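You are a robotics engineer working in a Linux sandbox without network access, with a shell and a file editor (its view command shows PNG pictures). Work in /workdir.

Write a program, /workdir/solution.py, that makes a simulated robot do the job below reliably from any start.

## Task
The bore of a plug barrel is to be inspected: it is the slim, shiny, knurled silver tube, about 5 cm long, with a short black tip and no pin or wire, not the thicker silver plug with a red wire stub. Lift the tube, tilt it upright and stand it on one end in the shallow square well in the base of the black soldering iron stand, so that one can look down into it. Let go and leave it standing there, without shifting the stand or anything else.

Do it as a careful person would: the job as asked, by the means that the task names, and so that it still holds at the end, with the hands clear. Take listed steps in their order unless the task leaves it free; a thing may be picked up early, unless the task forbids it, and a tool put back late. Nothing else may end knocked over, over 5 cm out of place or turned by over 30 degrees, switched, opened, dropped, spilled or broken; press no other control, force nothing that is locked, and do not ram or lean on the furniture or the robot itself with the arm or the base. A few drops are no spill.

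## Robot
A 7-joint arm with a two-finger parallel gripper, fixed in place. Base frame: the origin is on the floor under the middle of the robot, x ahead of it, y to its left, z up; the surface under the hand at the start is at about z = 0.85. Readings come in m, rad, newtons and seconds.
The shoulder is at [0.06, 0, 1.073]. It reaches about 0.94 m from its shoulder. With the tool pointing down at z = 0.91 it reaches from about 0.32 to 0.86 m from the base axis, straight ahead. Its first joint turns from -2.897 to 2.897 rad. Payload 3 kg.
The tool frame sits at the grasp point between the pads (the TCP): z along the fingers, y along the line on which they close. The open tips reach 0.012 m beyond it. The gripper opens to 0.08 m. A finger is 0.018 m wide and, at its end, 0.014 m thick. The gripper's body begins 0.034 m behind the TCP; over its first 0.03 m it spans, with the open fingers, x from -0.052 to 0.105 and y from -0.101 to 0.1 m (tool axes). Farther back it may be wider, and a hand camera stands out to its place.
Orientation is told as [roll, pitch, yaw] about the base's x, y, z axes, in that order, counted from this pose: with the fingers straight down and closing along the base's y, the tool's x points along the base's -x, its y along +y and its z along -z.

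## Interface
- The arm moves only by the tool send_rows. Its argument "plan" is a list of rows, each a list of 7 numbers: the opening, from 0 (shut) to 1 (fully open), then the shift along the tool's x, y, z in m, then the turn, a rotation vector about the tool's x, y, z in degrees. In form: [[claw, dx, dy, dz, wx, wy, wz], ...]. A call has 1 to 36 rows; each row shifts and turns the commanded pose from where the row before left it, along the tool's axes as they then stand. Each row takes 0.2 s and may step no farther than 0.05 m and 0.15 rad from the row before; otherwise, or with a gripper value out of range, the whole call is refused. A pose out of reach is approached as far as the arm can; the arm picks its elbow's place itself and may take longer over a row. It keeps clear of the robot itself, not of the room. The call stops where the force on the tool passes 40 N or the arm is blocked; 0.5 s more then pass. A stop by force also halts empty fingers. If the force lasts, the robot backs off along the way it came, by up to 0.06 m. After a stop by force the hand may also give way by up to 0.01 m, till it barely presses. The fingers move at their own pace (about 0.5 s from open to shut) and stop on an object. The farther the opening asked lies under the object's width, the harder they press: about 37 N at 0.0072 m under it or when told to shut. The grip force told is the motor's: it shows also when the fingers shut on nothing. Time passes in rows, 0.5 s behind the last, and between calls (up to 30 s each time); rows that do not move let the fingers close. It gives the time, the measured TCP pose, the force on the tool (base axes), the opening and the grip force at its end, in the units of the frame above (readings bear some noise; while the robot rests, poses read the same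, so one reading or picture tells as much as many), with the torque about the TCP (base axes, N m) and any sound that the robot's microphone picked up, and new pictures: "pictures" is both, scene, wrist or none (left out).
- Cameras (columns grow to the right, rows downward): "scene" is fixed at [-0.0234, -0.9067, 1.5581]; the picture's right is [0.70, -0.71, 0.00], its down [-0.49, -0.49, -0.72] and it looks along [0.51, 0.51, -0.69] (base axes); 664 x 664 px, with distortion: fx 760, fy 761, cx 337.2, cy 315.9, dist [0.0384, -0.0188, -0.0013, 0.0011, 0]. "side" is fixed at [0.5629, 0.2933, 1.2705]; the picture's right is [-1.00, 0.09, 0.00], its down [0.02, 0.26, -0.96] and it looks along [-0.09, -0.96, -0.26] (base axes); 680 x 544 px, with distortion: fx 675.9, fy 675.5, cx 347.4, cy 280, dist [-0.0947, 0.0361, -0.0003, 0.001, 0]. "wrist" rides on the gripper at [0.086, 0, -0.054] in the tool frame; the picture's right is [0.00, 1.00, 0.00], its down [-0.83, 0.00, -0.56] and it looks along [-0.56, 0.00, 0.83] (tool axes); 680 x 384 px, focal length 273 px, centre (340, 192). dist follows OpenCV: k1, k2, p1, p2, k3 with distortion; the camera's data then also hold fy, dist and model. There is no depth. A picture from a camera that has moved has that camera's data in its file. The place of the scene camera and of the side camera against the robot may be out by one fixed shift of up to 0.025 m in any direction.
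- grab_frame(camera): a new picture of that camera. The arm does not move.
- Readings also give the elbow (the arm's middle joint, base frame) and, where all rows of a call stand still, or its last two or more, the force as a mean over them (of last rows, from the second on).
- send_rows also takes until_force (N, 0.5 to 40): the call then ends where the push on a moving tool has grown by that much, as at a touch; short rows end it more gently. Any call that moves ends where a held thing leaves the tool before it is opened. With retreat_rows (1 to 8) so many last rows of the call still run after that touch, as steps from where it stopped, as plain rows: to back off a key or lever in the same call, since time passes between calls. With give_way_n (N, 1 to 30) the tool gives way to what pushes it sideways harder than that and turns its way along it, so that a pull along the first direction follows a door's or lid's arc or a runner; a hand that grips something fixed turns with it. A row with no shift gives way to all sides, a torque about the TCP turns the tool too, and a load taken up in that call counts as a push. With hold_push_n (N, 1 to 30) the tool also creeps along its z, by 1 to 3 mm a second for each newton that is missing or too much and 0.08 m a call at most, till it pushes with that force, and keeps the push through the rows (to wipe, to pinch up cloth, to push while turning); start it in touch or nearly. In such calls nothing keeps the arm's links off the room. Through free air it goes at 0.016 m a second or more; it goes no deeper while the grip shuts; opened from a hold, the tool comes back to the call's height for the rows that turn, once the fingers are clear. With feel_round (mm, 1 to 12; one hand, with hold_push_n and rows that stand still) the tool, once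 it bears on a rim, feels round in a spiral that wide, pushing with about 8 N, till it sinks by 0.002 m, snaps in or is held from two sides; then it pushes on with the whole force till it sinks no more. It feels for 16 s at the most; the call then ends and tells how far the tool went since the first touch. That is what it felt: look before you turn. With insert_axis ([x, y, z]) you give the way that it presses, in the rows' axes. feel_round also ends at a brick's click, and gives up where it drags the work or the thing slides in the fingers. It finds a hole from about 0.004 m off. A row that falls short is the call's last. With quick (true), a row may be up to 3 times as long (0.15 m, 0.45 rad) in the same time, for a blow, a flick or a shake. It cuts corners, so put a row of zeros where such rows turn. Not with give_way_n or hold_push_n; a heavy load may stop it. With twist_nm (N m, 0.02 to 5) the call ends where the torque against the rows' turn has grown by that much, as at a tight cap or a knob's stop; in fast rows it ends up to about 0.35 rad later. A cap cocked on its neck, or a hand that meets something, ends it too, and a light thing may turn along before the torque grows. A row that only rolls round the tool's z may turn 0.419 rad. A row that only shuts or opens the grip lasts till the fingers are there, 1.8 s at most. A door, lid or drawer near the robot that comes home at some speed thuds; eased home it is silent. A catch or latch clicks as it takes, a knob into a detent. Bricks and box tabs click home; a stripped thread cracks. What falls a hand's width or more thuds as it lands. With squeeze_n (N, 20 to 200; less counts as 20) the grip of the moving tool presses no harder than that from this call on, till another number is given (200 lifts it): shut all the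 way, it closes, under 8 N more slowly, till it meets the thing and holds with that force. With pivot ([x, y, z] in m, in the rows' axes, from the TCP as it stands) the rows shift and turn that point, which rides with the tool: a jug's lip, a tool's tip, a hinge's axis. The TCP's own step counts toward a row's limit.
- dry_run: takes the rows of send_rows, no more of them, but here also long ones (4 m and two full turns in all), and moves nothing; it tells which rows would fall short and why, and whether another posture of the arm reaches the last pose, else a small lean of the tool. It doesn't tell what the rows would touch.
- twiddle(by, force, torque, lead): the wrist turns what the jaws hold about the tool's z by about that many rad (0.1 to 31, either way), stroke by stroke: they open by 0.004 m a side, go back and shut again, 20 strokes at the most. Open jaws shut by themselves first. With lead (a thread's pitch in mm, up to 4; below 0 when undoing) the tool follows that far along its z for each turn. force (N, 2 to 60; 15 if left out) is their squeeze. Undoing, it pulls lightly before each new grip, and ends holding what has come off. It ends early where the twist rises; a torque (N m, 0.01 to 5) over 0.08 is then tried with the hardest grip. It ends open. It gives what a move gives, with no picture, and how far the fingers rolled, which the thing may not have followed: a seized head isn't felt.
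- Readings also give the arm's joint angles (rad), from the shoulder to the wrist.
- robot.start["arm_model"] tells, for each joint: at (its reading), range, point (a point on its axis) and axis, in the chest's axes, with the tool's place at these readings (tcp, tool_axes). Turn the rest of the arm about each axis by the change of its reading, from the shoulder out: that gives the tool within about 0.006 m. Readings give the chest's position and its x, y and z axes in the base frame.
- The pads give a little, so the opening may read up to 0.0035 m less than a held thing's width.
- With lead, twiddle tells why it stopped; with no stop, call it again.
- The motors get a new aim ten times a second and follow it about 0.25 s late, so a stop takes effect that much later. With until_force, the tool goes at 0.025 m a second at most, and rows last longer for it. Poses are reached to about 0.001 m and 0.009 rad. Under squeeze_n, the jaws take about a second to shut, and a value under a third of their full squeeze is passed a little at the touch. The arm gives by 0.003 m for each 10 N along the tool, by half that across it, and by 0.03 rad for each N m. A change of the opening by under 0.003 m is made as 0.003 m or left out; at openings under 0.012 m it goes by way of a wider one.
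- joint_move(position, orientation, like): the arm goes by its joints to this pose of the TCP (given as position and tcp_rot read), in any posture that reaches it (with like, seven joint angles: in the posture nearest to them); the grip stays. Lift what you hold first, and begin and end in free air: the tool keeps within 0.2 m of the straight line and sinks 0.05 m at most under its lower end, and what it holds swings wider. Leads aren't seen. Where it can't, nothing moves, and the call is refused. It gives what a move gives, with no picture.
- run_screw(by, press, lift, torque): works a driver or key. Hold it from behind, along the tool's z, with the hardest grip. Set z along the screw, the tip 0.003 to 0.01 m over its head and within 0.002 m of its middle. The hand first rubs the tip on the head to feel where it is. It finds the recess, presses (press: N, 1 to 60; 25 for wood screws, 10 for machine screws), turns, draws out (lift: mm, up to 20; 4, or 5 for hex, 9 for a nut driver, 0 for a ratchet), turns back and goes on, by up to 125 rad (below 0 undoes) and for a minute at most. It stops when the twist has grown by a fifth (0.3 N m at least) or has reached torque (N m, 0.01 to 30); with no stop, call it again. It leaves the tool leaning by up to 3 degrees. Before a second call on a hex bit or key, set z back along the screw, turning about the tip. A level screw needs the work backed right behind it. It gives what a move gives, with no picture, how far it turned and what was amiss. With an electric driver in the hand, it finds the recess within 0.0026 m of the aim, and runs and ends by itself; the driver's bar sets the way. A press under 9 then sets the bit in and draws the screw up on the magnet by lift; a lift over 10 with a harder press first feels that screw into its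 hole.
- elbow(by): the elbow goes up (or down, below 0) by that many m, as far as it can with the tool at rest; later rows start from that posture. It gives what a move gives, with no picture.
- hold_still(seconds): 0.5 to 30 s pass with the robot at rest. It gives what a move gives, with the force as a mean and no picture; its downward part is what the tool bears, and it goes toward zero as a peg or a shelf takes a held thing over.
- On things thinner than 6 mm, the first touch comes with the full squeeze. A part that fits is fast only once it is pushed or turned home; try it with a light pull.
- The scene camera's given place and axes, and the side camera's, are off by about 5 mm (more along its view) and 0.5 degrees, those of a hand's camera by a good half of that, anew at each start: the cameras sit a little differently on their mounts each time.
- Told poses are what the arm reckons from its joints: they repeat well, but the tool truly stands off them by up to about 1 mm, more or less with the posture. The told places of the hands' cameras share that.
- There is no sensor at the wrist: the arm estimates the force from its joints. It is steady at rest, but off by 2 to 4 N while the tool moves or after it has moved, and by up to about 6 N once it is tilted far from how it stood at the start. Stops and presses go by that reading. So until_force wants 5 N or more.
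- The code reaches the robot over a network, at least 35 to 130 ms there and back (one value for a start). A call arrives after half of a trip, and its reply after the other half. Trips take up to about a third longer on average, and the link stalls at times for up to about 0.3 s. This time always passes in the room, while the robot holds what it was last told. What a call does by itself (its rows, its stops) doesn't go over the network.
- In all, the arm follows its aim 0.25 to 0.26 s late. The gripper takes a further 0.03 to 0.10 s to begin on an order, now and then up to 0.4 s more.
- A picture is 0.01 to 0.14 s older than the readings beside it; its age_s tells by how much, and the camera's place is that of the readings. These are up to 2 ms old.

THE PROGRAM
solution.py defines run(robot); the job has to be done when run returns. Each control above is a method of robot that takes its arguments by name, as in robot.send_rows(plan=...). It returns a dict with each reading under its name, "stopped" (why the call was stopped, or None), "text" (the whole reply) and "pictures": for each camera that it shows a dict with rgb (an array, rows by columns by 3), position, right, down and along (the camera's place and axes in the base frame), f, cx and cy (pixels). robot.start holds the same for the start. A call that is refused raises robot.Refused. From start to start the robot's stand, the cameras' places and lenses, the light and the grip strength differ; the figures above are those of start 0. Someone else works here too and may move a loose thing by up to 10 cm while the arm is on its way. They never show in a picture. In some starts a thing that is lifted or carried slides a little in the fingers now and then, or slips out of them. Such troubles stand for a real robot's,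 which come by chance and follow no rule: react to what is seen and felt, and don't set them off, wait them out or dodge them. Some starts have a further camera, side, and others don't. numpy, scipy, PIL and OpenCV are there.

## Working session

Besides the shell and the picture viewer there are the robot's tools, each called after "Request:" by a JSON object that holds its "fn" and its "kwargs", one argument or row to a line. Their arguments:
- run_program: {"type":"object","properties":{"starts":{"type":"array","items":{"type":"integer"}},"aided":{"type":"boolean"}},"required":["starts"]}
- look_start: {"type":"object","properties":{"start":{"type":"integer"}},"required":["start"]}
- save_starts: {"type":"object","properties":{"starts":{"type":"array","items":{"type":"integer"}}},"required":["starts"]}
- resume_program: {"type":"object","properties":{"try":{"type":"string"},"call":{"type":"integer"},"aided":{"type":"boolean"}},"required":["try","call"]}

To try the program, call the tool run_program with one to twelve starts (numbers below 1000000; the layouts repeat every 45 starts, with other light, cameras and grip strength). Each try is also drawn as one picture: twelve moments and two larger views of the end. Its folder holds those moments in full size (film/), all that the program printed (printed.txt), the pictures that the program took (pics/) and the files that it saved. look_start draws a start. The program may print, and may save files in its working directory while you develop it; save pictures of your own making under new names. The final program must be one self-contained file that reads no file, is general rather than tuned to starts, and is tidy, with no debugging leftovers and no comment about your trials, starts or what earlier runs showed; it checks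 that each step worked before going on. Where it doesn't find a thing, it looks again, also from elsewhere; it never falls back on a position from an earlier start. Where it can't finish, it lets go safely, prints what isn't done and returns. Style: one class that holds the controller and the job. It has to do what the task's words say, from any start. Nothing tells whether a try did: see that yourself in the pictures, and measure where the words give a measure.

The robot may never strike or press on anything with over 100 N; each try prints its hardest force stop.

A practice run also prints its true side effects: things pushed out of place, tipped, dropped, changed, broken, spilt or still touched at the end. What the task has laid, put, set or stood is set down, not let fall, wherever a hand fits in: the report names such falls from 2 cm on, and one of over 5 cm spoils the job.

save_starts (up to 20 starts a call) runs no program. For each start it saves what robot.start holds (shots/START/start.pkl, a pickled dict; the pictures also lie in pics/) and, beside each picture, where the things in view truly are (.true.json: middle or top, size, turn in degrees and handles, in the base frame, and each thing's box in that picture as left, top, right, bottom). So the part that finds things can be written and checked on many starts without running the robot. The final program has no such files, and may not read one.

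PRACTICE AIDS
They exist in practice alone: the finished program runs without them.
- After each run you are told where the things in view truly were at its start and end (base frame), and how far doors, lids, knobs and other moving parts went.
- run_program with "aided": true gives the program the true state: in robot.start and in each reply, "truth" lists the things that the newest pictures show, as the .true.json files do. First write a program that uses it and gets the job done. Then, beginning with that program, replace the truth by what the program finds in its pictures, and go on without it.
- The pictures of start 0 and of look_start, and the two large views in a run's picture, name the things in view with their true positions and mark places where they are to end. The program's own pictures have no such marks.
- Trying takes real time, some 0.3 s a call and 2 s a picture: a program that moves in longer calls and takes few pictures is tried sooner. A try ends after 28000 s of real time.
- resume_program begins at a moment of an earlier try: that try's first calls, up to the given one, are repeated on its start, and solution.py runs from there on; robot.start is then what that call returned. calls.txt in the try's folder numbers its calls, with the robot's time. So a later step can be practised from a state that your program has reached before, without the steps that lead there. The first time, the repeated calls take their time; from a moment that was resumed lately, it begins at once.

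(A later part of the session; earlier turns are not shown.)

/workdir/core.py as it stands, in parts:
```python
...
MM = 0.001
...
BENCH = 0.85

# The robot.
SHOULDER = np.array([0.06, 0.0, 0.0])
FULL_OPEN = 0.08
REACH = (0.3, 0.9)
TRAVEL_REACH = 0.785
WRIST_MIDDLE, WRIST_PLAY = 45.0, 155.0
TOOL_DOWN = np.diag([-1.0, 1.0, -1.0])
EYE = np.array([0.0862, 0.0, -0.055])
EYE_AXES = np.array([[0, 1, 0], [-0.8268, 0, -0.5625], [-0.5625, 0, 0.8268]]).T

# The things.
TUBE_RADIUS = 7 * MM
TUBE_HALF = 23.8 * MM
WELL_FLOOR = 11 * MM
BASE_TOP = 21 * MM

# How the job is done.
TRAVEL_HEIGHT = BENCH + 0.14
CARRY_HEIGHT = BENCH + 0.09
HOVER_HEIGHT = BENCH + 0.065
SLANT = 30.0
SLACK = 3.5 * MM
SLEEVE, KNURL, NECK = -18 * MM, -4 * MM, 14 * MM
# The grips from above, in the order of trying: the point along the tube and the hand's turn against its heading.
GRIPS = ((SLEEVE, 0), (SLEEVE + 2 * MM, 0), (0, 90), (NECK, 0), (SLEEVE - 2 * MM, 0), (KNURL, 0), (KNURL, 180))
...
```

```bash
cd /workdir && python - <<'E'
import re
s=open('core.py').read()
old=s[s.index("# The robot.\n"):s.index("# The grips from above")]
new='''# The robot.
SHOULDER = np.array([0.06, 0.0, 0.0])
FULL_OPEN = 0.08
REACH = (0.3, 0.9)                              # from the shoulder, on the bench
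TRAVEL_REACH = 0.785                            # from the shoulder, at travel height
WRIST_MIDDLE, WRIST_PLAY = 45.0, 155.0          # the hand's range of yaw, counted from the arm's azimuth
TOOL_DOWN = np.diag([-1.0, 1.0, -1.0])
EYE = np.array([0.0862, 0.0, -0.055])           # the wrist camera as it is told, in the tool frame
EYE_AXES = np.array([[0, 1, 0], [-0.8268, 0, -0.5625], [-0.5625, 0, 0.8268]]).T

# The things.
TUBE_RADIUS = 7 * MM
TUBE_HALF = 23.8 * MM
WELL_FLOOR = 11 * MM
BASE_TOP = 21 * MM

# How the job is done.
TRAVEL_HEIGHT = BENCH + 0.14
CARRY_HEIGHT = BENCH + 0.09
HOVER_HEIGHT = BENCH + 0.065
SLANT = 30.0                                    # the hand's lean in the second grip
SLACK = 3.5 * MM                                # how much wider than the tube the fingers open among other things
SLEEVE, KNURL, NECK = -18 * MM, -4 * MM, 14 * MM
'''
s=s.replace(old,new)
open('core.py','w').write(s)
print(max(len(l) for l in s.splitlines()))
E
(cat core.py tail_log.py tail_fault.py; echo 'KINDS = ["over", "set"]'; echo 'ATTEMPTS = 2') > solution.py; python -c "import ast;ast.parse(open('/workdir/solution.py').read())"; cat runs/019_start200/log.txt | cut -c1-170
```

```text
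120
1 t=3.2 travel<survey<find_stand p=[0.6981, -0.0507, 1.0397] r=[0.1, 0.1, -4.4] w=0.0801 F=[0.5, 2.6, 1.2]  
2 t=3.9 rest<picture<survey<find_stand p=[0.6979, -0.0504, 1.0392] r=[0.2, 0.0, -4.4] w=0.0801 F=[-0.4, 2.1, 1.6]  
3 t=5.9 travel<survey<find_stand p=[0.622, -0.3055, 1.0402] r=[0.2, -0.1, -28.7] w=0.0801 F=[1.0, 0.7, 3.8]  
4 t=6.7 rest<picture<survey<find_stand p=[0.6219, -0.3057, 1.0402] r=[0.1, -0.1, -28.7] w=0.0801 F=[1.3, 0.9, 2.2]  
5 t=8.6 travel<survey<find_stand p=[0.4498, -0.508, 1.0411] r=[0.1, 0.0, -52.2] w=0.0801 F=[-1.0, 0.4, 1.0]  
6 t=9.4 rest<picture<survey<find_stand p=[0.4496, -0.5081, 1.0411] r=[0.0, -0.1, -52.1] w=0.0801 F=[-0.7, -1.2, 2.1]  
7 t=11.3 travel<survey<find_stand p=[0.2086, -0.6215, 1.041] r=[0.2, -0.2, -76.7] w=0.0801 F=[-0.2, 1.9, 3.8]  
8 t=12.1 rest<picture<survey<find_stand p=[0.2087, -0.6215, 1.0409] r=[0.0, -0.2, -76.7] w=0.0801 F=[1.0, 1.9, 4.1]  
9 t=17.6 travel<find_bare_place p=[0.2863, -0.353, 1.0799] r=[-0.3, 0.2, -56.9] w=0.0801 F=[1.1, 1.0, 1.8]  
10 t=18.3 rest<picture<look<find_bare_place p=[0.2864, -0.3532, 1.0798] r=[-0.3, 0.3, -57.0] w=0.0801 F=[1.2, 1.0, 1.5]  
11 t=21.1 travel<inspect<find_tube<pick_from_above p=[0.6495, -0.4618, 0.9911] r=[0.0, 0.1, -38.2] w=0.0801 F=[-0.2, -0.4, 3.4]  
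12 t=21.9 rest<picture<look<inspect p=[0.649, -0.4618, 0.9907] r=[0.1, 0.0, -38.2] w=0.0801 F=[1.1, 0.0, 2.7]  
13 t=24.1 travel<inspect<find_tube<pick_from_above p=[0.6406, -0.4793, 0.9903] r=[0.0, -0.4, -9.6] w=0.0801 F=[1.8, 0.1, 2.1]  
14 t=24.9 rest<picture<look<inspect p=[0.6403, -0.4796, 0.99] r=[0.0, -0.4, -9.8] w=0.0801 F=[0.7, 0.2, 1.2]  
15 dry 'every row is in reach'
16 t=26.5 travel<pick_from_above p=[0.6621, -0.4835, 0.9903] r=[0.1, 0.0, -9.9] w=0.0801 F=[0.3, 0.8, 2.0]  
17 t=27.7 rest<set_opening<pick_from_above p=[0.6622, -0.4833, 0.9899] r=[0.1, 0.0, -9.9] w=0.0178 F=[0.8, 1.0, 0.7]  
18 t=31.2 lower<descend<pick_from_above p=[0.6623, -0.483, 0.9147] r=[0.1, 0.0, -9.9] w=0.0178 F=[-0.6, -0.9, 1.1]  
19 t=32.0 rest<picture<look<take p=[0.6623, -0.4831, 0.9151] r=[0.1, 0.0, -9.9] w=0.0178 F=[-0.6, -0.9, 1.3]  
20 t=32.8 go<take<pick_from_above p=[0.6623, -0.4831, 0.9151] r=[0.1, 0.0, -9.9] w=0.0178 F=[-0.7, -0.9, 1.4]  
21 t=37.5 lower<descend<take<pick_from_above p=[0.6616, -0.483, 0.8654] r=[0.1, 0.0, -9.9] w=0.0178 F=[-0.6, 1.3, 3.6]  
22 t=38.5 rest<set_opening<take<pick_from_above p=[0.6618, -0.4828, 0.8654] r=[-0.3, 0.2, -9.9] w=0.011 F=[-3.1, 2.0, 5.3]  
23 t=39.8 rise<take<pick_from_above p=[0.6616, -0.4823, 0.9392] r=[-0.3, 0.3, -9.9] w=0.011 F=[-0.4, 0.5, 2.9]  
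24 t=44.2 go<lay_down p=[0.2874, -0.3948, 0.9397] r=[-0.1, 0.1, -136.8] w=0.011 F=[-0.5, -0.4, 3.1]  
25 t=44.9 go<lay_down p=[0.2876, -0.3949, 0.9396] r=[-0.1, -0.3, -137.1] w=0.011 F=[0.3, 0.3, 2.0]  
26 t=50.3 lower<lay_down p=[0.2871, -0.3947, 0.8821] r=[-0.1, -0.3, -137.1] w=0.011 F=[-0.7, 1.3, 4.3]  
27 t=52.6 lower<lay_down p=[0.2876, -0.3947, 0.8656] r=[-0.1, -0.2, -137.1] w=0.011 F=[0.3, 0.0, 2.3] stopped in row 8: the force on the tool changed by as much as was as
28 t=53.7 lower<lay_down p=[0.2875, -0.3947, 0.8656] r=[-0.1, -0.3, -137.1] w=0.011 F=[0.2, 1.5, 2.1] stopped in row 2: the force on the tool changed by as much as was as
29 t=54.6 rest<set_opening<lay_down p=[0.2875, -0.3947, 0.8656] r=[0.4, -0.1, -137.1] w=0.0178 F=[0.8, -0.1, 2.3]  
30 t=55.6 rest<set_opening<lay_down p=[0.2875, -0.3947, 0.8656] r=[0.4, -0.1, -137.1] w=0.026 F=[0.8, 0.1, 2.2]  
31 t=56.7 rise<lay_down p=[0.2869, -0.3948, 0.9152] r=[0.5, -0.2, -137.2] w=0.026 F=[1.1, 0.9, 3.2]  
32 t=57.5 go<pick_slanted p=[0.2875, -0.3955, 0.9146] r=[0.3, 0.3, -137.1] w=0.026 F=[1.2, 1.2, 1.2]  
33 t=58.2 rest<picture<look<take p=[0.2876, -0.3956, 0.9149] r=[0.3, 0.3, -137.1] w=0.026 F=[1.1, 1.3, 1.2]  
34 t=62.4 go<take<pick_slanted p=[0.281, -0.3998, 0.9146] r=[0.0, -30.0, -137.4] w=0.026 F=[0.7, 1.3, 2.8]  
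35 t=66.9 lower<descend<take<pick_slanted p=[0.2805, -0.4005, 0.8666] r=[0.0, -30.0, -137.3] w=0.026 F=[1.1, 1.4, 1.8]  
36 t=67.9 rest<set_opening<take<pick_slanted p=[0.2805, -0.4005, 0.8666] r=[0.0, -30.0, -137.3] w=0.013 F=[1.0, 1.2, 1.8]  
37 t=69.3 rise<take<pick_slanted p=[0.2804, -0.4003, 0.9402] r=[-0.1, -30.0, -137.3] w=0.013 F=[1.1, 0.5, 1.3]  
38 t=72.5 go<face_the_well p=[0.2809, -0.4003, 0.9397] r=[-0.1, 59.8, -137.2] w=0.013 F=[-0.8, 0.8, 1.9]  
39 t=74.8 go<face_the_well p=[0.2769, -0.675, 0.9343] r=[0.3, 59.7, 166.7] w=0.0128 F=[0.5, 0.3, 1.5]  
40 t=75.6 rest<picture<look<face_the_well p=[0.2772, -0.6747, 0.9347] r=[0.4, 59.7, 166.9] w=0.0128 F=[0.6, -0.7, 1.1]  
41 t=77.7 go<stand_in_well p=[0.3751, -0.7007, 0.918] r=[-0.1, 61.3, 166.8] w=0.0128 F=[-0.5, -0.4, 4.7]  
42 t=80.8 lower<stand_in_well p=[0.3748, -0.7001, 0.8958] r=[-0.2, 61.3, 166.8] w=0.0128 F=[-0.4, -1.4, 3.0] stopped in row 13: the force on the tool changed by as much a
43 t=82.0 lower<stand_in_well p=[0.3747, -0.7, 0.8958] r=[-0.2, 61.3, 166.8] w=0.0128 F=[-0.7, -0.7, 2.2] stopped in row 3: the force on the tool changed by as much as wa
44 t=82.9 rest<set_opening<stand_in_well p=[0.3747, -0.7, 0.8958] r=[-0.2, 61.3, 166.8] w=0.0176 F=[-0.4, -0.9, 1.2]  
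45 t=83.8 rest<set_opening<stand_in_well p=[0.3747, -0.6999, 0.8958] r=[-0.2, 61.3, 166.8] w=0.0348 F=[-0.4, -0.9, 1.3]  
46 t=85.6 go<shift<stand_in_well p=[0.3321, -0.6897, 0.9194] r=[-0.1, 61.4, 166.7] w=0.0348 F=[-0.5, 0.0, 2.8]  
47 t=87.0 go<shift<stand_in_well p=[0.2724, -0.6754, 0.993] r=[-0.2, 61.3, 166.7] w=0.0348 F=[-1.4, 1.1, 2.4]  
48 t=87.7 go<shift<check_standing p=[0.272, -0.6759, 0.9929] r=[-0.2, 61.3, 166.7] w=0.0348 F=[0.0, 0.3, 2.0]  
49 t=88.5 rest<picture<look<check_standing p=[0.272, -0.6759, 0.9929] r=[-0.2, 61.3, 166.7] w=0.0348 F=[0.0, 0.1, 1.9]  
```

Request:
{"fn": "run_program", "kwargs": {
  "starts": [1,2,3,4,5],
  "aided": true
}}

```text
start 1: the program ran to its end; ended at 189 s after 109 calls; force stops 0; side effects: none; picture: runs/020_start1/film.png
truly, at the start (base frame, m): knurled plug barrel middle [0.715, -0.452, 0.857], turned 86.0 degrees; iron stand sponge well top [0.419, -0.667, 0.861], turned 167.0 degrees; small jack plug middle [0.442, -0.419, 0.855], turned -142.0 degrees; mini usb plug middle [0.489, -0.366, 0.854], turned -61.0 degrees; clear plastic tub middle [0.49, -0.531, 0.879], turned -135.0 degrees; taped red lead middle [0.49, -0.53, 0.862], turned -135.0 degrees; recorder power key middle [0.571, -0.407, 0.879], slid to -0.0 (shut 0.0, open 0.001); usb plug middle [0.53, -0.289, 0.854], turned 7.0 degrees; new brass piezo disc middle [0.159, -0.555, 0.85], turned -135.0 degrees; recorder gain minus key middle [0.575, -0.422, 0.879], slid to -0.0 (shut 0.0, open 0.001); soldering iron cord middle [0.38, -0.609, 0.856]; recorder file key middle [0.583, -0.404, 0.879], slid to -0.0 (shut 0.0, open 0.001); recorder gain plus key middle [0.586, -0.42, 0.879], slid to -0.0 (shut 0.0,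 open 0.001); recorder record key middle [0.582, -0.443, 0.879], slid to -0.0 (shut 0.0, open 0.001); recorder mark key middle [0.595, -0.401, 0.879], slid to -0.0 (shut 0.0, open 0.001); thick black insulation offcut middle [0.54, -0.491, 0.852], turned -135.0 degrees
truly, at the end (base frame, m): knurled plug barrel middle [0.418, -0.667, 0.885], turned -13.0 degrees; iron stand sponge well top [0.419, -0.667, 0.861], turned 167.0 degrees; soldering iron cord middle [0.38, -0.609, 0.856]; soldering iron stand middle [0.46, -0.677, 0.906], turned 167.0 degrees; new brass piezo disc middle [0.159, -0.555, 0.85], turned -135.0 degrees; clear plastic tub middle [0.49, -0.531, 0.879], turned -135.0 degrees; jack plug of the blue cable middle [0.408, -0.812, 0.857], turned -157.0 degrees; taped red lead middle [0.49, -0.53, 0.862], turned -135.0 degrees; string of hot glue middle [0.516, -0.589, 0.851], turned -135.0 degrees; amplifier gain knob middle [0.184, -0.851, 0.903], turned to 0.0 degrees (shut 0.0, open 270.0); brass tip cleaner middle [0.081, -0.661, 0.859], turned -135.0 degrees; tip cleaner tray middle [0.081, -0.661, 0.854], turned -135.0 degrees; blue microphone cable middle [0.537, -0.699, 0.854]; test amplifier middle [0.166, -0.873, 0.873], turned -135.0 degrees; small jack plug middle [0.442, -0.419, 0.855], turned -142.0 degrees; taped splice middle [0.574, -0.604, 0.853], turned -135.0 degrees
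truly, parts that move: recorder power key slides from 0 (shut) to 1 (open) mm: -0 at the start, -0 to -0 on the way, -0 at the end; recorder gain minus key slides from 0 (shut) to 1 (open) mm: -0 at the start, -0 to -0 on the way, -0 at the end; recorder file key slides from 0 (shut) to 1 (open) mm: -0 at the start, -0 to -0 on the way, -0 at the end; recorder gain plus key slides from 0 (shut) to 1 (open) mm: -0 at the start, -0 to -0 on the way, -0 at the end; recorder record key slides from 0 (shut) to 1 (open) mm: -0 at the start, -0 to -0 on the way, -0 at the end; recorder mark key slides from 0 (shut) to 1 (open) mm: -0 at the start, -0 to -0 on the way, -0 at the end; sprung tester contact slides from 0 (shut) to 3 (open) mm: -0 at the start, -0 to -0 on the way, -0 at the end; pliers arm turns from 0 (shut) to 30 (open) degrees: -0 at the start, -0 to -0 on the way, -0 at the end
FAULT set
DROP at [0.4074, -0.6642, 0.9065]
Setback: the tube did not come down on the well's floor.
Done: the tube stands upright in the well.

start 2: the program ran to its end; ended at 196 s after 111 calls; force stops 0; side effects: none; picture: runs/020_start2/film.png
truly, at the start (base frame, m): knurled plug barrel middle [0.679, -0.487, 0.857], turned 86.0 degrees; iron stand sponge well top [0.384, -0.703, 0.861], turned 167.0 degrees; small jack plug middle [0.406, -0.454, 0.855], turned -141.0 degrees; new brass piezo disc middle [0.124, -0.59, 0.85], turned -135.0 degrees; mini usb plug middle [0.454, -0.401, 0.854], turned -61.0 degrees; soldering iron cord middle [0.345, -0.645, 0.856]; clear plastic tub middle [0.454, -0.567, 0.879], turned -135.0 degrees; taped red lead middle [0.455, -0.565, 0.862], turned -135.0 degrees; usb plug middle [0.495, -0.324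, 0.854], turned 7.0 degrees; recorder gain minus key middle [0.54, -0.457, 0.879], slid to -0.0 (shut 0.0, open 0.001); recorder record key middle [0.547, -0.478, 0.879], slid to -0.0 (shut 0.0, open 0.001); recorder gain plus key middle [0.551, -0.455, 0.879], slid to -0.0 (shut 0.0, open 0.001); small clear bag middle [0.531, -0.384, 0.85], its own corners [[0.541, -0.328, 0.85], [0.475, -0.397, 0.85], [0.52, -0.44, 0.85], [0.586, -0.37, 0.85]], 100% lying open; brass tip cleaner middle [0.046, -0.696, 0.859], turned -135.0 degrees; usb lead end middle [0.536, -0.443, 0.854]; tip cleaner tray middle [0.046, -0.696, 0.854], turned -135.0 degrees
truly, at the end (base frame, m): knurled plug barrel middle [0.384, -0.702, 0.885], turned -13.0 degrees; iron stand sponge well top [0.384, -0.703, 0.861], turned 167.0 degrees; soldering iron cord middle [0.345, -0.645, 0.856]; soldering iron stand middle [0.425, -0.712, 0.906], turned 167.0 degrees; new brass piezo disc middle [0.124, -0.59, 0.85], turned -135.0 degrees; clear plastic tub middle [0.454, -0.567, 0.879], turned -135.0 degrees; jack plug of the blue cable middle [0.373, -0.847, 0.857], turned -157.0 degrees; taped red lead middle [0.455, -0.565, 0.862], turned -135.0 degrees; amplifier power key middle [0.128, -0.865, 0.895], slid to -0.0 (shut 0.0, open 0.001); string of hot glue middle [0.481, -0.625, 0.851], turned -135.0 degrees; amplifier gain knob middle [0.149, -0.887, 0.903], turned to 0.0 degrees (shut 0.0, open 270.0); brass tip cleaner middle [0.046, -0.696, 0.859], turned -135.0 degrees; tip cleaner tray middle [0.046, -0.696, 0.854], turned -135.0 degrees; blue microphone cable middle [0.502, -0.735, 0.854]; small jack plug middle [0.406, -0.454, 0.855], turned -141.0 degrees; test amplifier middle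 [0.131, -0.909, 0.873], turned -135.0 degrees
truly, parts that move: recorder gain minus key slides from 0 (shut) to 1 (open) mm: -0 at the start, -0 to -0 on the way, -0 at the end; recorder record key slides from 0 (shut) to 1 (open) mm: -0 at the start, -0 to -0 on the way, -0 at the end; recorder gain plus key slides from 0 (shut) to 1 (open) mm: -0 at the start, -0 to -0 on the way, -0 at the end; sprung tester contact slides from 0 (shut) to 3 (open) mm: -0 at the start, -0 to -0 on the way, -0 at the end; pliers arm turns from 0 (shut) to 30 (open) degrees: -0 at the start, -0 to -0 on the way, -0 at the end; wire stripper lever turns from 0 (shut) to 11 (open) degrees: -0 at the start, -0 to -0 on the way, -0 at the end; top right small parts cabinet drawer slides from 0 (shut) to 125 (open) mm: 0 at the start, 0 to 0 on the way, 0 at the end; recorder play key slides from 0 (shut) to 1 (open) mm: -0 at the start, -0 to -0 on the way, -0 at the end
FAULT set
DROP at [0.3722, -0.7001, 0.907]
Setback: the tube did not come down on the well's floor.
Done: the tube stands upright in the well.

start 3: the program ran to its end; ended at 196 s after 109 calls; force stops 0; side effects: none; picture: runs/020_start3/film.png
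truly, at the start (base frame, m): knurled plug barrel middle [0.644, -0.522, 0.857], turned 86.0 degrees; iron stand sponge well top [0.348, -0.738, 0.861], turned 167.0 degrees; small jack plug middle [0.371, -0.489, 0.855], turned -142.0 degrees; mini usb plug middle [0.419, -0.437, 0.854], turned -61.0 degrees; usb plug middle [0.459, -0.36, 0.854], turned 7.0 degrees; recorder power key middle [0.501, -0.477, 0.879], slid to -0.0 (shut 0.0, open 0.001); new brass piezo disc middle [0.088, -0.626, 0.85], turned -135.0 degrees; clear plastic tub middle [0.419, -0.602, 0.879], turned -135.0 degrees; recorder gain minus key middle [0.505, -0.493, 0.879], slid to -0.0 (shut 0.0, open 0.001); recorder file key middle [0.512, -0.475, 0.879], slid to -0.0 (shut 0.0, open 0.001); small clear bag middle [0.495, -0.419, 0.85], its own corners [[0.506, -0.363, 0.85], [0.44, -0.433, 0.85], [0.485, -0.476, 0.85], [0.551, -0.406, 0.85]], 100% lying open
truly, at the end (base frame, m): knurled plug barrel middle [0.347, -0.737, 0.885], turned -14.0 degrees; iron stand sponge well top [0.348, -0.738, 0.861], turned 167.0 degrees; soldering iron cord middle [0.31, -0.68, 0.856]; soldering iron stand middle [0.39, -0.748, 0.906], turned 167.0 degrees; new brass piezo disc middle [0.088, -0.626, 0.85], turned -135.0 degrees; clear plastic tub middle [0.419, -0.602, 0.879], turned -135.0 degrees; jack plug of the blue cable middle [0.337, -0.883, 0.857], turned -157.0 degrees; taped red lead middle [0.419, -0.601, 0.862], turned -135.0 degrees; string of hot glue middle [0.445, -0.66, 0.851], turned -135.0 degrees; amplifier gain knob middle [0.113, -0.922, 0.903], turned to 0.0 degrees (shut 0.0, open 270.0); brass tip cleaner middle [0.011, -0.732, 0.859], turned -135.0 degrees;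 tip cleaner tray middle [0.011, -0.732, 0.854], turned -135.0 degrees; blue microphone cable middle [0.466, -0.77, 0.854]; small jack plug middle [0.371, -0.489, 0.855], turned -142.0 degrees; test amplifier middle [0.095, -0.944, 0.873], turned -135.0 degrees; taped splice middle [0.503, -0.674, 0.853], turned -135.0 degrees
truly, parts that move: recorder power key slides from 0 (shut) to 1 (open) mm: -0 at the start, -0 to -0 on the way, -0 at the end; recorder gain minus key slides from 0 (shut) to 1 (open) mm: -0 at the start, -0 to -0 on the way, -0 at the end; recorder file key slides from 0 (shut) to 1 (open) mm: -0 at the start, -0 to -0 on the way, -0 at the end; pliers arm turns from 0 (shut) to 30 (open) degrees: -0 at the start, -0 to -0 on the way, -0 at the end; top right small parts cabinet drawer slides from 0 (shut) to 125 (open) mm: 0 at the start, 0 to 0 on the way, 0 at the end; middle right small parts cabinet drawer slides from 0 (shut) to 125 (open) mm: 0 at the start, 0 to 0 on the way, 0 at the end; top middle small parts cabinet drawer slides from 0 (shut) to 125 (open) mm: 0 at the start, 0 to 0 on the way, 0 at the end; sprung tester contact slides from 0 (shut) to 3 (open) mm: -0 at the start, -0 to -0 on the way, -0 at the end
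FAULT set
DROP at [0.3383, -0.7359, 0.9084]
Setback: the tube did not come down on the well's floor.
Done: the tube stands upright in the well.

start 4: the program ran to its end; ended at 190 s after 108 calls; force stops 0; side effects: xlr plug was pushed out of place; picture: runs/020_start4/film.png
truly, at the start (base frame, m): knurled plug barrel middle [0.715, -0.452, 0.857], turned 86.0 degrees; iron stand sponge well top [0.419, -0.667, 0.861], turned 167.0 degrees; new brass piezo disc middle [0.159, -0.555, 0.85], turned -135.0 degrees; brass tip cleaner middle [0.081, -0.661, 0.859], turned -135.0 degrees; tip cleaner tray middle [0.081, -0.661, 0.854], turned -135.0 degrees; spool of solder middle [0.05, -0.771, 0.864], turned -135.0 degrees; amplifier power key middle [0.164, -0.829, 0.895], slid to -0.0 (shut 0.0, open 0.001)
truly, at the end (base frame, m): knurled plug barrel middle [0.419, -0.666, 0.885], turned -13.0 degrees; iron stand sponge well top [0.419, -0.667, 0.861], turned 167.0 degrees; soldering iron cord middle [0.381, -0.609, 0.856]; soldering iron stand middle [0.461, -0.677, 0.906], turned 167.0 degrees; new brass piezo disc middle [0.159, -0.555, 0.85], turned -135.0 degrees; clear plastic tub middle [0.49, -0.531, 0.879], turned -135.0 degrees; jack plug of the blue cable middle [0.408, -0.812, 0.857], turned -157.0 degrees; taped red lead middle [0.49, -0.53, 0.862], turned -135.0 degrees; amplifier gain knob middle [0.184, -0.851, 0.903], turned to 0.0 degrees (shut 0.0, open 270.0); string of hot glue middle [0.516, -0.589, 0.851], turned -135.0 degrees; brass tip cleaner middle [0.081, -0.661, 0.859], turned -135.0 degrees; tip cleaner tray middle [0.081, -0.661, 0.854], turned -135.0 degrees; blue microphone cable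 middle [0.537, -0.699, 0.854]; test amplifier middle [0.166, -0.873, 0.873], turned -135.0 degrees; small jack plug middle [0.442, -0.419, 0.855], turned -141.0 degrees; taped splice middle [0.574, -0.603, 0.853], turned -135.0 degrees
truly, parts that move: amplifier power key slides from 0 (shut) to 1 (open) mm: -0 at the start, -0 to -0 on the way, -0 at the end; recorder erase key slides from 0 (shut) to 1 (open) mm: -0 at the start, -0 to -0 on the way, -0 at the end; recorder mark key slides from 0 (shut) to 1 (open) mm: -0 at the start, -0 to -0 on the way, -0 at the end; pliers arm turns from 0 (shut) to 30 (open) degrees: -0 at the start, -0 to -0 on the way, -0 at the end; recorder file key slides from 0 (shut) to 1 (open) mm: -0 at the start, -0 to -0 on the way, -0 at the end; recorder power key slides from 0 (shut) to 1 (open) mm: -0 at the start, -0 to -0 on the way, -0 at the end; recorder gain plus key slides from 0 (shut) to 1 (open) mm: -0 at the start, -0 to -0 on the way, -0 at the end; recorder record key slides from 0 (shut) to 1 (open) mm: -0 at the start, -0 to -0 on the way, -0 at the end
FAULT set
DROP at [0.4085, -0.6648, 0.9059]
Setback: the tube did not come down on the well's floor.
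Done: the tube stands upright in the well.

start 5: the program ran to its end; ended at 192 s after 108 calls; force stops 0; side effects: none; picture: runs/020_start5/film.png
truly, at the start (base frame, m): knurled plug barrel middle [0.825, 0.136, 0.857], turned 131.0 degrees; iron stand sponge well top [0.768, -0.226, 0.861], turned -148.0 degrees; usb plug middle [0.579, 0.121, 0.854], turned 52.0 degrees; pliers arm middle [0.627, 0.238, 0.854], turned to -0.0 degrees (shut 0.0, open 30.0); usb lead middle [0.644, 0.16, 0.853]; long-nose pliers middle [0.651, 0.254, 0.854], turned -90.0 degrees; soldering iron middle [0.661, 0.235, 0.871], turned 137.0 degrees; small clear bag middle [0.647, 0.103, 0.85], its own corners [[0.615, 0.151, 0.85], [0.617, 0.055, 0.85], [0.679, 0.056, 0.85], [0.676, 0.152, 0.85]], 100% lying open; mini usb plug middle [0.605, 0.037, 0.854], turned -16.0 degrees; recorder file key middle [0.698, 0.076, 0.879], slid to -0.0 (shut 0.0, open 0.001); recorder power key middle [0.692, 0.066, 0.879], slid to -0.0 (shut 0.0, open 0.001); recorder mark key middle [0.704, 0.087, 0.879], slid to -0.0 (shut 0.0, open 0.001); recorder erase key middle [0.711, 0.097, 0.88], slid to -0.0 (shut 0.0, open 0.001); ferrite bead middle [0.707, 0.152, 0.858], turned -49.0 degrees; recorder gain plus key middle [0.711, 0.068, 0.879], slid to -0.0 (shut 0.0, open 0.001); recorder gain minus key middle [0.706, 0.058, 0.879], slid to -0.0 (shut 0.0, open 0.001)
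truly, at the end (base frame, m): knurled plug barrel middle [0.769, -0.227, 0.885], turned 32.0 degrees; iron stand sponge well top [0.768, -0.226, 0.861], turned -148.0 degrees; soldering iron cord middle [0.7, -0.212, 0.856]; soldering iron stand middle [0.804, -0.203, 0.906], turned -148.0 degrees; new brass piezo disc middle [0.505, -0.33, 0.85], turned -90.0 degrees; clear plastic tub middle [0.722, -0.08, 0.879], turned -90.0 degrees; jack plug of the blue cable middle [0.862, -0.336, 0.857], turned -112.0 degrees; taped red lead middle [0.721, -0.079, 0.862], turned -90.0 degrees; amplifier power key middle [0.702, -0.521, 0.895], slid to -0.0 (shut 0.0, open 0.001); string of hot glue middle [0.781, -0.102, 0.851], turned -90.0 degrees; amplifier gain knob middle [0.732, -0.522, 0.903], turned to 0.0 degrees (shut 0.0, open 270.0); brass tip cleaner middle [0.525, -0.46, 0.859], turned -90.0 degrees; tip cleaner tray middle [0.525, -0.46, 0.854], turned -90.0 degrees; blue microphone cable middle [0.874, -0.165, 0.854]; test amplifier middle [0.735, -0.55, 0.873], turned -90.0 degrees; small jack plug middle [0.608, -0.034, 0.855], turned -97.0 degrees
truly, parts that move: pliers arm turns from 0 (shut) to 30 (open) degrees: -0 at the start, -0 to -0 on the way, -0 at the end; recorder file key slides from 0 (shut) to 1 (open) mm: -0 at the start, -0 to -0 on the way, -0 at the end; recorder power key slides from 0 (shut) to 1 (open) mm: -0 at the start, -0 to -0 on the way, -0 at the end; recorder mark key slides from 0 (shut) to 1 (open) mm: -0 at the start, -0 to -0 on the way, -0 at the end; recorder erase key slides from 0 (shut) to 1 (open) mm: -0 at the start, -0 to -0 on the way, -0 at the end; recorder gain plus key slides from 0 (shut) to 1 (open)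 mm: -0 at the start, -0 to -0 on the way, -0 at the end; recorder gain minus key slides from 0 (shut) to 1 (open) mm: -0 at the start, -0 to -0 on the way, -0 at the end; recorder play key slides from 0 (shut) to 1 (open) mm: -0 at the start, -0 to -0 on the way, -0 at the end
FAULT set
DROP at [0.7589, -0.2314, 0.9063]
Setback: the tube did not come down on the well's floor.
Done: the tube stands upright in the well.
```

```bash
cd /workdir && ls runs/020_start4 runs/020_start4/film; cut -c1-230 runs/020_start4/log.txt | sed -n '11,110p' | grep -v "rest<set_opening" | sed 's/stopped in row/ST/; s/the force on the tool.*//' | cut -c1-200
```

```text
runs/020_start4:
calls.txt
film
film.png
log.txt
pics
printed.txt
solution.py

runs/020_start4/film:
00_0s.png
01_20s.png
02_33s.png
03_53s.png
04_65s.png
05_82s.png
06_94s.png
07_112s.png
08_125s.png
09_147s.png
10_168s.png
11_190s.png
11 t=23.1 travel<inspect<find_tube<pick_from_above p=[0.6841, -0.4304, 0.9919] r=[0.0, 0.2, -34.5] w=0.0799 F=[0.0, 0.8, 0.9]  
12 t=23.9 rest<picture<look<inspect p=[0.6845, -0.4295, 0.9901] r=[0.1, 0.2, -34.5] w=0.0799 F=[0.8, 0.4, 0.2]  T[0.715, -0.452, 0.857] tilt 90 yaw 86.0 
13 t=26.0 travel<inspect<find_tube<pick_from_above p=[0.6768, -0.4449, 0.9914] r=[-0.2, -0.1, -9.7] w=0.0799 F=[1.3, 2.5, 0.8]  
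14 t=26.7 rest<picture<look<inspect p=[0.6768, -0.445, 0.9917] r=[-0.2, -0.2, -9.9] w=0.0799 F=[1.3, 2.3, 1.0]  T[0.715, -0.452, 0.857] tilt 90 yaw 86.0 
15 dry 'every row is in reach'
16 t=28.5 travel<pick_from_above p=[0.6988, -0.448, 0.9904] r=[-0.2, -0.1, -9.9] w=0.0799 F=[-0.1, 1.6, 0.8]  
18 t=33.3 lower<descend<pick_from_above p=[0.6988, -0.4487, 0.9156] r=[-0.2, -0.1, -9.9] w=0.018 F=[0.9, 0.9, 1.3]  
19 t=34.1 rest<picture<look<take p=[0.6988, -0.4487, 0.9156] r=[-0.2, -0.1, -9.9] w=0.018 F=[1.0, 1.2, 1.3]  T[0.715, -0.452, 0.857] tilt 90 yaw 86.0 
20 t=35.0 go<take<pick_from_above p=[0.6988, -0.4487, 0.9156] r=[-0.2, -0.1, -9.9] w=0.018 F=[0.9, 0.9, 1.4]  
21 t=39.7 lower<descend<take<pick_from_above p=[0.6984, -0.4473, 0.8666] r=[-0.2, -0.2, -9.9] w=0.018 F=[-0.6, 1.6, 3.3]  
23 t=42.1 rise<take<pick_from_above p=[0.6982, -0.4481, 0.94] r=[-0.1, 0.0, -9.9] w=0.0126 F=[0.1, 0.9, -1.4]  
24 t=46.4 go<lay_down p=[0.2782, -0.4011, 0.9403] r=[-0.3, -0.1, -138.5] w=0.0126 F=[0.3, -0.5, -1.2]  
25 t=47.2 go<lay_down p=[0.2779, -0.4014, 0.9404] r=[-0.3, -0.1, -138.3] w=0.0126 F=[-0.1, -1.4, -1.2]  
26 t=52.6 lower<lay_down p=[0.2778, -0.4009, 0.8827] r=[-0.3, -0.1, -138.3] w=0.0126 F=[-0.7, -0.7, 1.6]  
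27 t=54.8 lower<lay_down p=[0.2774, -0.4014, 0.8664] r=[-0.4, -0.1, -138.3] w=0.0126 F=[1.4, 1.6, 2.6] ST 8: 
28 t=55.9 lower<lay_down p=[0.2777, -0.4018, 0.8665] r=[0.2, 0.0, -138.5] w=0.0126 F=[-0.7, 0.4, 0.8] ST 2: 
31 t=59.3 rise<lay_down p=[0.2776, -0.4013, 0.9148] r=[0.2, 0.0, -138.5] w=0.0256 F=[-0.5, 0.8, -0.7]  
32 t=60.0 go<pick_slanted p=[0.2782, -0.3994, 0.9149] r=[0.2, 0.0, -138.5] w=0.0256 F=[-0.4, 0.5, -2.0]  
33 t=60.8 rest<picture<look<take p=[0.278, -0.3998, 0.9148] r=[0.2, 0.0, -138.5] w=0.0256 F=[-1.0, -0.3, -2.0]  T[0.263, -0.413, 0.857] tilt 90 yaw 42.0 
34 t=64.7 go<take<pick_slanted p=[0.2706, -0.4073, 0.9151] r=[-0.3, -29.8, -137.6] w=0.0256 F=[-0.5, 0.2, -0.2]  
35 t=69.2 lower<descend<take<pick_slanted p=[0.2711, -0.4069, 0.8668] r=[-0.3, -29.8, -137.6] w=0.0256 F=[-1.2, 0.0, 0.9]  
37 t=71.6 rise<take<pick_slanted p=[0.271, -0.4064, 0.9399] r=[-0.4, -29.8, -137.5] w=0.0126 F=[-0.9, 0.1, -1.0]  
38 t=74.7 go<face_the_well p=[0.2706, -0.4065, 0.9402] r=[-0.4, 60.0, -138.3] w=0.0126 F=[0.8, 1.3, 2.3]  
39 t=76.9 go<face_the_well p=[0.3138, -0.645, 0.9333] r=[-0.4, 59.8, 166.4] w=0.0126 F=[-0.1, 0.5, 1.8]  
40 t=77.7 rest<picture<look<face_the_well p=[0.3144, -0.6449, 0.9336] r=[-0.3, 59.8, 166.5] w=0.0126 F=[-0.1, 0.8, 1.3]  T[0.324, -0.647, 0.922] tilt 178 yaw -13.0 
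41 t=79.7 go<stand_in_well p=[0.4085, -0.6642, 0.9175] r=[-0.1, 62.6, 166.9] w=0.0122 F=[-0.1, -1.3, 1.6]  
DROP at [0.4085, -0.6648, 0.9059]
42 t=84.4 lower<stand_in_well p=[0.4084, -0.6647, 0.9059] r=[-0.2, 62.6, 166.9] w=0.0104 F=[-0.9, 0.3, 3.0] ST 3: 
43 t=85.5 lower<stand_in_well p=[0.4082, -0.6646, 0.9059] r=[-0.2, 62.6, 166.9] w=0.0104 F=[-0.9, 0.1, 3.9] ST 3: 
44 t=86.5 go<stand_in_well p=[0.4101, -0.664, 0.9234] r=[0.0, 63.1, 167.1] w=0.0104 F=[-1.2, 0.6, 1.0]  
45 t=88.0 go<stand_in_well p=[0.3129, -0.6421, 0.9329] r=[0.0, 63.1, 167.1] w=0.0104 F=[1.1, 0.1, 1.3]  
46 t=88.8 rise<lay_down<let_go p=[0.313, -0.6422, 0.9394] r=[-0.1, 63.1, 167.0] w=0.0104 F=[0.0, -0.2, 0.7]  
47 t=91.0 go<lay_down<let_go p=[0.2715, -0.4056, 0.9383] r=[0.6, 62.8, -138.2] w=0.0104 F=[-0.1, 0.6, 0.8]  
48 t=94.3 go<lay_down<let_go p=[0.2717, -0.4062, 0.9388] r=[0.5, -30.0, -138.7] w=0.0104 F=[-0.3, 0.5, 0.0]  
49 t=99.7 lower<lay_down<let_go p=[0.2718, -0.4067, 0.8808] r=[0.5, -29.9, -138.7] w=0.0104 F=[-0.5, 0.5, 0.8]  
50 t=101.6 lower<lay_down<let_go p=[0.2722, -0.4058, 0.8697] r=[0.5, -29.9, -138.6] w=0.0104 F=[-1.0, -0.4, 1.8] ST 6: 
51 t=102.5 lower<lay_down<let_go p=[0.2728, -0.4057, 0.8695] r=[0.2, -30.0, -138.6] w=0.0104 F=[-0.2, -0.8, 0.3] ST 2: 
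54 t=105.6 rise<lay_down<let_go p=[0.2718, -0.4054, 0.9146] r=[0.2, -29.9, -138.6] w=0.0256 F=[-1.5, 0.1, -1.9]  
55 t=107.0 rise<let_go<_run_code p=[0.2725, -0.4063, 0.9894] r=[0.2, -29.9, -138.6] w=0.0256 F=[-0.4, -0.3, -1.4]  
56 t=111.8 travel<survey<find_stand p=[0.6256, -0.2992, 1.0398] r=[-0.1, 0.0, -27.6] w=0.0256 F=[0.5, 1.4, 0.1]  
58 t=113.7 rest<picture<survey<find_stand p=[0.6265, -0.2989, 1.0398] r=[0.0, -0.1, -27.7] w=0.0796 F=[-0.6, 1.3, 0.3]  T[0.256, -0.42, 0.857] tilt 90 yaw 41.0 
59 t=115.8 travel<survey<find_stand p=[0.5127, -0.4514, 1.0398] r=[-0.1, -0.1, -45.2] w=0.0796 F=[-0.4, 1.1, 0.5] OOR  
60 t=116.6 rest<picture<survey<find_stand p=[0.5125, -0.4515, 1.0398] r=[-0.2, 0.0, -45.2] w=0.0796 F=[-0.4, 0.9, 0.4]  T[0.256, -0.42, 0.857] tilt 90 yaw 41.0 
61 t=117.3 travel<survey<find_stand p=[0.5121, -0.4517, 1.0407] r=[-0.2, -0.1, -45.2] w=0.0796 F=[0.2, 0.8, -0.5] OOR  
62 t=118.1 rest<picture<survey<find_stand p=[0.5121, -0.4516, 1.0405] r=[-0.2, 0.0, -45.2] w=0.0796 F=[0.1, 0.7, -0.4]  T[0.256, -0.42, 0.857] tilt 90 yaw 41.0 
63 t=118.9 travel<survey<find_stand p=[0.5107, -0.452, 1.0398] r=[-0.2, 0.0, -45.2] w=0.0796 F=[0.2, 1.1, 0.4] OOR  
64 t=119.7 rest<picture<survey<find_stand p=[0.5109, -0.4521, 1.04] r=[-0.2, 0.0, -45.2] w=0.0796 F=[1.1, 1.0, 0.2]  T[0.256, -0.42, 0.857] tilt 90 yaw 41.0 
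65 t=124.9 travel<find_bare_place p=[0.3088, -0.3387, 1.0797] r=[0.2, -0.2, -53.3] w=0.0796 F=[0.3, 2.2, -0.5]  
66 t=125.6 rest<picture<look<find_bare_place p=[0.309, -0.3383, 1.0798] r=[0.1, 0.0, -53.3] w=0.0796 F=[-0.4, 0.8, -0.8]  T[0.256, -0.42, 0.857] tilt 90 yaw 41.0 
67 t=126.8 travel<inspect<find_tube<pick_from_above p=[0.2468, -0.3763, 0.9901] r=[0.1, 0.2, -63.7] w=0.0796 F=[0.4, 1.4, -0.2]  
68 t=127.6 rest<picture<look<inspect p=[0.2467, -0.3765, 0.9904] r=[0.0, 0.1, -63.7] w=0.0796 F=[0.0, 1.7, 0.6]  T[0.256, -0.42, 0.857] tilt 90 yaw 41.0 
69 t=130.7 travel<inspect<find_tube<pick_from_above p=[0.2865, -0.3933, 0.9908] r=[0.5, -0.3, -138.8] w=0.0796 F=[-0.1, 1.5, 1.3]  
70 t=131.5 rest<picture<look<inspect p=[0.2864, -0.3932, 0.9908] r=[0.6, -0.3, -138.6] w=0.0796 F=[-0.4, 1.3, 0.9]  T[0.256, -0.42, 0.857] tilt 90 yaw 41.0 
71 dry 'every row is in reach'
72 t=132.7 travel<pick_from_above p=[0.2697, -0.4076, 0.99] r=[-0.2, 0.0, -138.5] w=0.0796 F=[0.9, 0.7, 0.2]  
74 t=137.4 lower<descend<pick_from_above p=[0.2695, -0.4075, 0.915] r=[-0.1, 0.0, -138.6] w=0.0173 F=[0.7, 1.5, 1.1]  
75 t=138.2 rest<picture<look<take p=[0.2695, -0.4074, 0.915] r=[-0.2, 0.0, -138.6] w=0.0173 F=[0.7, 1.6, 1.0]  T[0.256, -0.42, 0.857] tilt 90 yaw 41.0 
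76 t=139.0 go<take<pick_from_above p=[0.2704, -0.4076, 0.9152] r=[-0.2, 0.0, -139.1] w=0.0173 F=[-0.1, 0.2, 1.4]  
77 t=143.8 lower<descend<take<pick_from_above p=[0.2706, -0.407, 0.8649] r=[-0.2, 0.0, -139.1] w=0.0173 F=[0.6, 1.7, 0.4]  
79 t=146.1 rise<take<pick_from_above p=[0.2709, -0.4073, 0.9396] r=[-0.2, 0.0, -139.1] w=0.0108 F=[-1.9, 1.9, -0.9]  
80 t=147.3 go<lay_down p=[0.332, -0.3405, 0.94] r=[0.1, -0.1, -129.0] w=0.0108 F=[-1.3, -1.0, 0.1]  
81 t=148.0 go<lay_down p=[0.3322, -0.3406, 0.94] r=[0.1, -0.1, -129.1] w=0.0108 F=[-0.6, -1.4, 0.3]  
82 t=153.4 lower<lay_down p=[0.3317, -0.3407, 0.882] r=[0.1, -0.1, -129.1] w=0.0108 F=[-0.2, 1.6, 1.3]  
83 t=155.8 lower<lay_down p=[0.3314, -0.3408, 0.865] r=[0.1, -0.1, -129.1] w=0.0108 F=[-1.0, 1.6, 2.0] ST 8: 
84 t=156.9 lower<lay_down p=[0.3319, -0.3411, 0.865] r=[0.1, -0.1, -128.6] w=0.0108 F=[-1.0, 0.3, 1.7] ST 2: 
87 t=160.0 rise<lay_down p=[0.3319, -0.3407, 0.9147] r=[0.1, 0.0, -128.5] w=0.0256 F=[0.5, 1.5, -0.9]  
88 t=160.8 go<pick_slanted p=[0.3324, -0.3397, 0.9154] r=[0.1, -0.1, -128.6] w=0.0256 F=[-0.7, -0.3, 0.7]  
89 t=161.5 rest<picture<look<take p=[0.3324, -0.3398, 0.9154] r=[0.1, -0.1, -128.6] w=0.0256 F=[-0.7, -0.3, 0.6]  T[0.32, -0.356, 0.857] tilt 90 yaw 51.0 
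90 t=163.2 go<take<pick_slanted p=[0.3268, -0.3483, 0.9157] r=[-0.2, -30.0, -128.5] w=0.0256 F=[-1.5, 0.8, 0.3]  
91 t=167.7 lower<descend<take<pick_slanted p=[0.3268, -0.3482, 0.8668] r=[-0.2, -29.9, -128.5] w=0.0256 F=[-1.1, -0.3, 1.5]  
93 t=170.1 rise<take<pick_slanted p=[0.3267, -0.3482, 0.9405] r=[-0.2, -29.9, -128.5] w=0.0126 F=[-1.0, -0.7, -2.4]  
94 t=174.4 go<face_the_well p=[0.3263, -0.3488, 0.9405] r=[-0.4, 60.3, -128.8] w=0.0122 F=[0.0, 2.3, 0.2]  
95 t=176.9 go<face_the_well p=[0.3114, -0.6405, 0.9325] r=[-0.3, 59.6, 166.5] w=0.0122 F=[-0.5, 0.5, 1.7]  
96 t=177.7 rest<picture<look<face_the_well p=[0.312, -0.6411, 0.9331] r=[-0.1, 59.5, 166.7] w=0.0122 F=[0.9, 0.1, -0.4]  T[0.321, -0.643, 0.918] tilt 178 yaw -13.0 
97 t=179.8 go<stand_in_well p=[0.4091, -0.6639, 0.9186] r=[-0.4, 62.3, 166.6] w=0.0122 F=[-1.8, 0.4, 0.9]  
98 t=182.5 lower<stand_in_well p=[0.4089, -0.6636, 0.8994] r=[-0.5, 62.3, 166.6] w=0.0122 F=[-0.4, 0.7, 3.4] ST 11: 
99 t=183.6 lower<stand_in_well p=[0.4088, -0.6635, 0.8994] r=[-0.5, 62.3, 166.6] w=0.0122 F=[-0.4, 0.4, 3.3] ST 3: 
102 t=187.2 go<shift<stand_in_well p=[0.3657, -0.6546, 0.9227] r=[-0.5, 62.3, 166.6] w=0.0353 F=[0.3, -0.5, 0.9]  
103 t=188.6 go<shift<stand_in_well p=[0.3054, -0.64, 0.9949] r=[-0.6, 62.2, 166.5] w=0.0353 F=[-0.5, 0.5, 0.7]  
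104 t=189.4 go<shift<check_standing p=[0.3053, -0.6402, 0.9948] r=[-0.5, 62.2, 166.6] w=0.0353 F=[-0.3, 0.7, 0.9]  
105 t=190.2 rest<picture<look<check_standing p=[0.3053, -0.6402, 0.9948] r=[-0.5, 62.2, 166.6] w=0.0353 F=[-0.3, 0.8, 0.7]  T[0.419, -0.666, 0.885] tilt 180 yaw -13.0 
```

View /workdir/runs/020_start4/film.png

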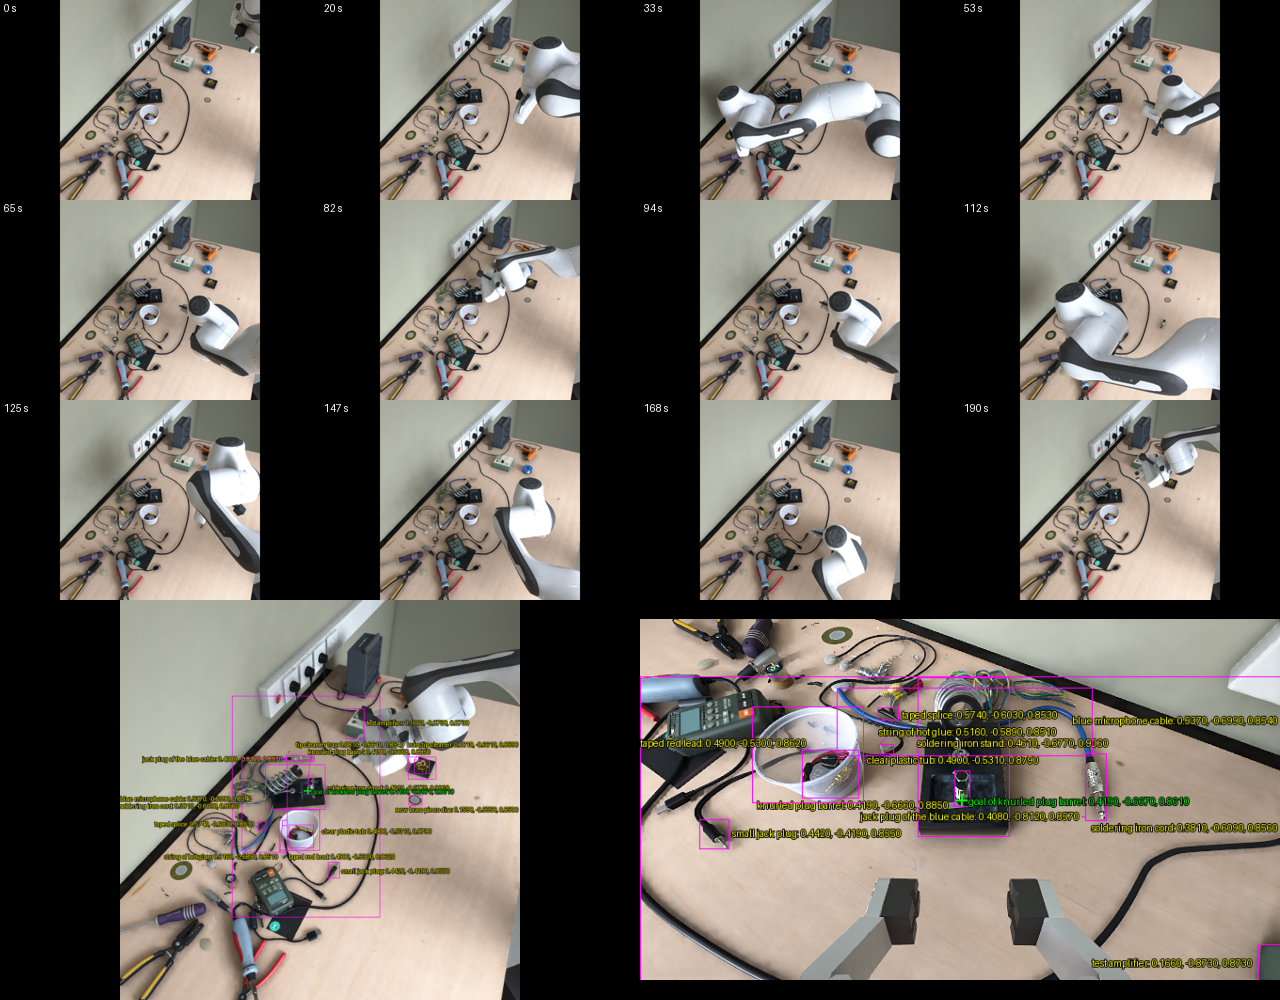

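```bash
cd /workdir && ls runs/020_start4/pics | grep png | tr '\n' ' '; echo; sed -n '56,68p' runs/020_start4/calls.txt | cut -c1-260; for s in 1 2 3 4 5; do echo $s $(grep -c OOR runs/020_start$s/log.txt); done; grep -c OOR runs/019_start*/log.txt
```

```text
000_scene.png 000_side.png 000_wrist.png 002_wrist.png 005_wrist.png 007_wrist.png 010_wrist.png 013_wrist.png 015_wrist.png 018_wrist.png 024_wrist.png 042_wrist.png 052_wrist.png 079_wrist.png 081_wrist.png 083_wrist.png 086_wrist.png 089_wrist.png 091_wrist.png 093_wrist.png 099_wrist.png 116_wrist.png 125_wrist.png 135_wrist.png 
56 104.5 s send_rows
57 105.6 s send_rows
58 107.0 s send_rows
59 111.8 s send_rows
60 112.9 s send_rows
61 113.7 s send_rows
62 115.8 s send_rows
63 116.6 s send_rows
64 117.3 s send_rows
65 118.1 s send_rows
66 118.9 s send_rows
67 119.7 s send_rows
68 124.9 s send_rows
1 0
2 0
3 0
4 3
5 0
runs/019_start200/log.txt:0
runs/019_start201/log.txt:0
runs/019_start202/log.txt:0
runs/019_start203/log.txt:0
runs/019_start204/log.txt:0
runs/019_start205/log.txt:0
runs/019_start206/log.txt:0
runs/019_start207/log.txt:0
runs/019_start208/log.txt:0
runs/019_start209/log.txt:0
runs/019_start210/log.txt:0
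runs/019_start211/log.txt:0
```

```bash
cd /workdir && python - <<'E'
from PIL import Image
P='runs/020_start4/pics/'
ims=[Image.open(P+n+'_wrist.png') for n in ('018','024','079','081')]
a=ims[0].crop((200,40,480,240)).resize((700,500),Image.LANCZOS)
b=ims[1].crop((200,90,480,290)).resize((700,500),Image.LANCZOS)
W=Image.new('RGB',(1400,900))
W.paste(a,(0,0));W.paste(b,(700,0));W.paste(ims[2],(0,505));W.paste(ims[3],(700,505))
W.save('v/s4_xlr.png')
E
```

```text
(no output)
```

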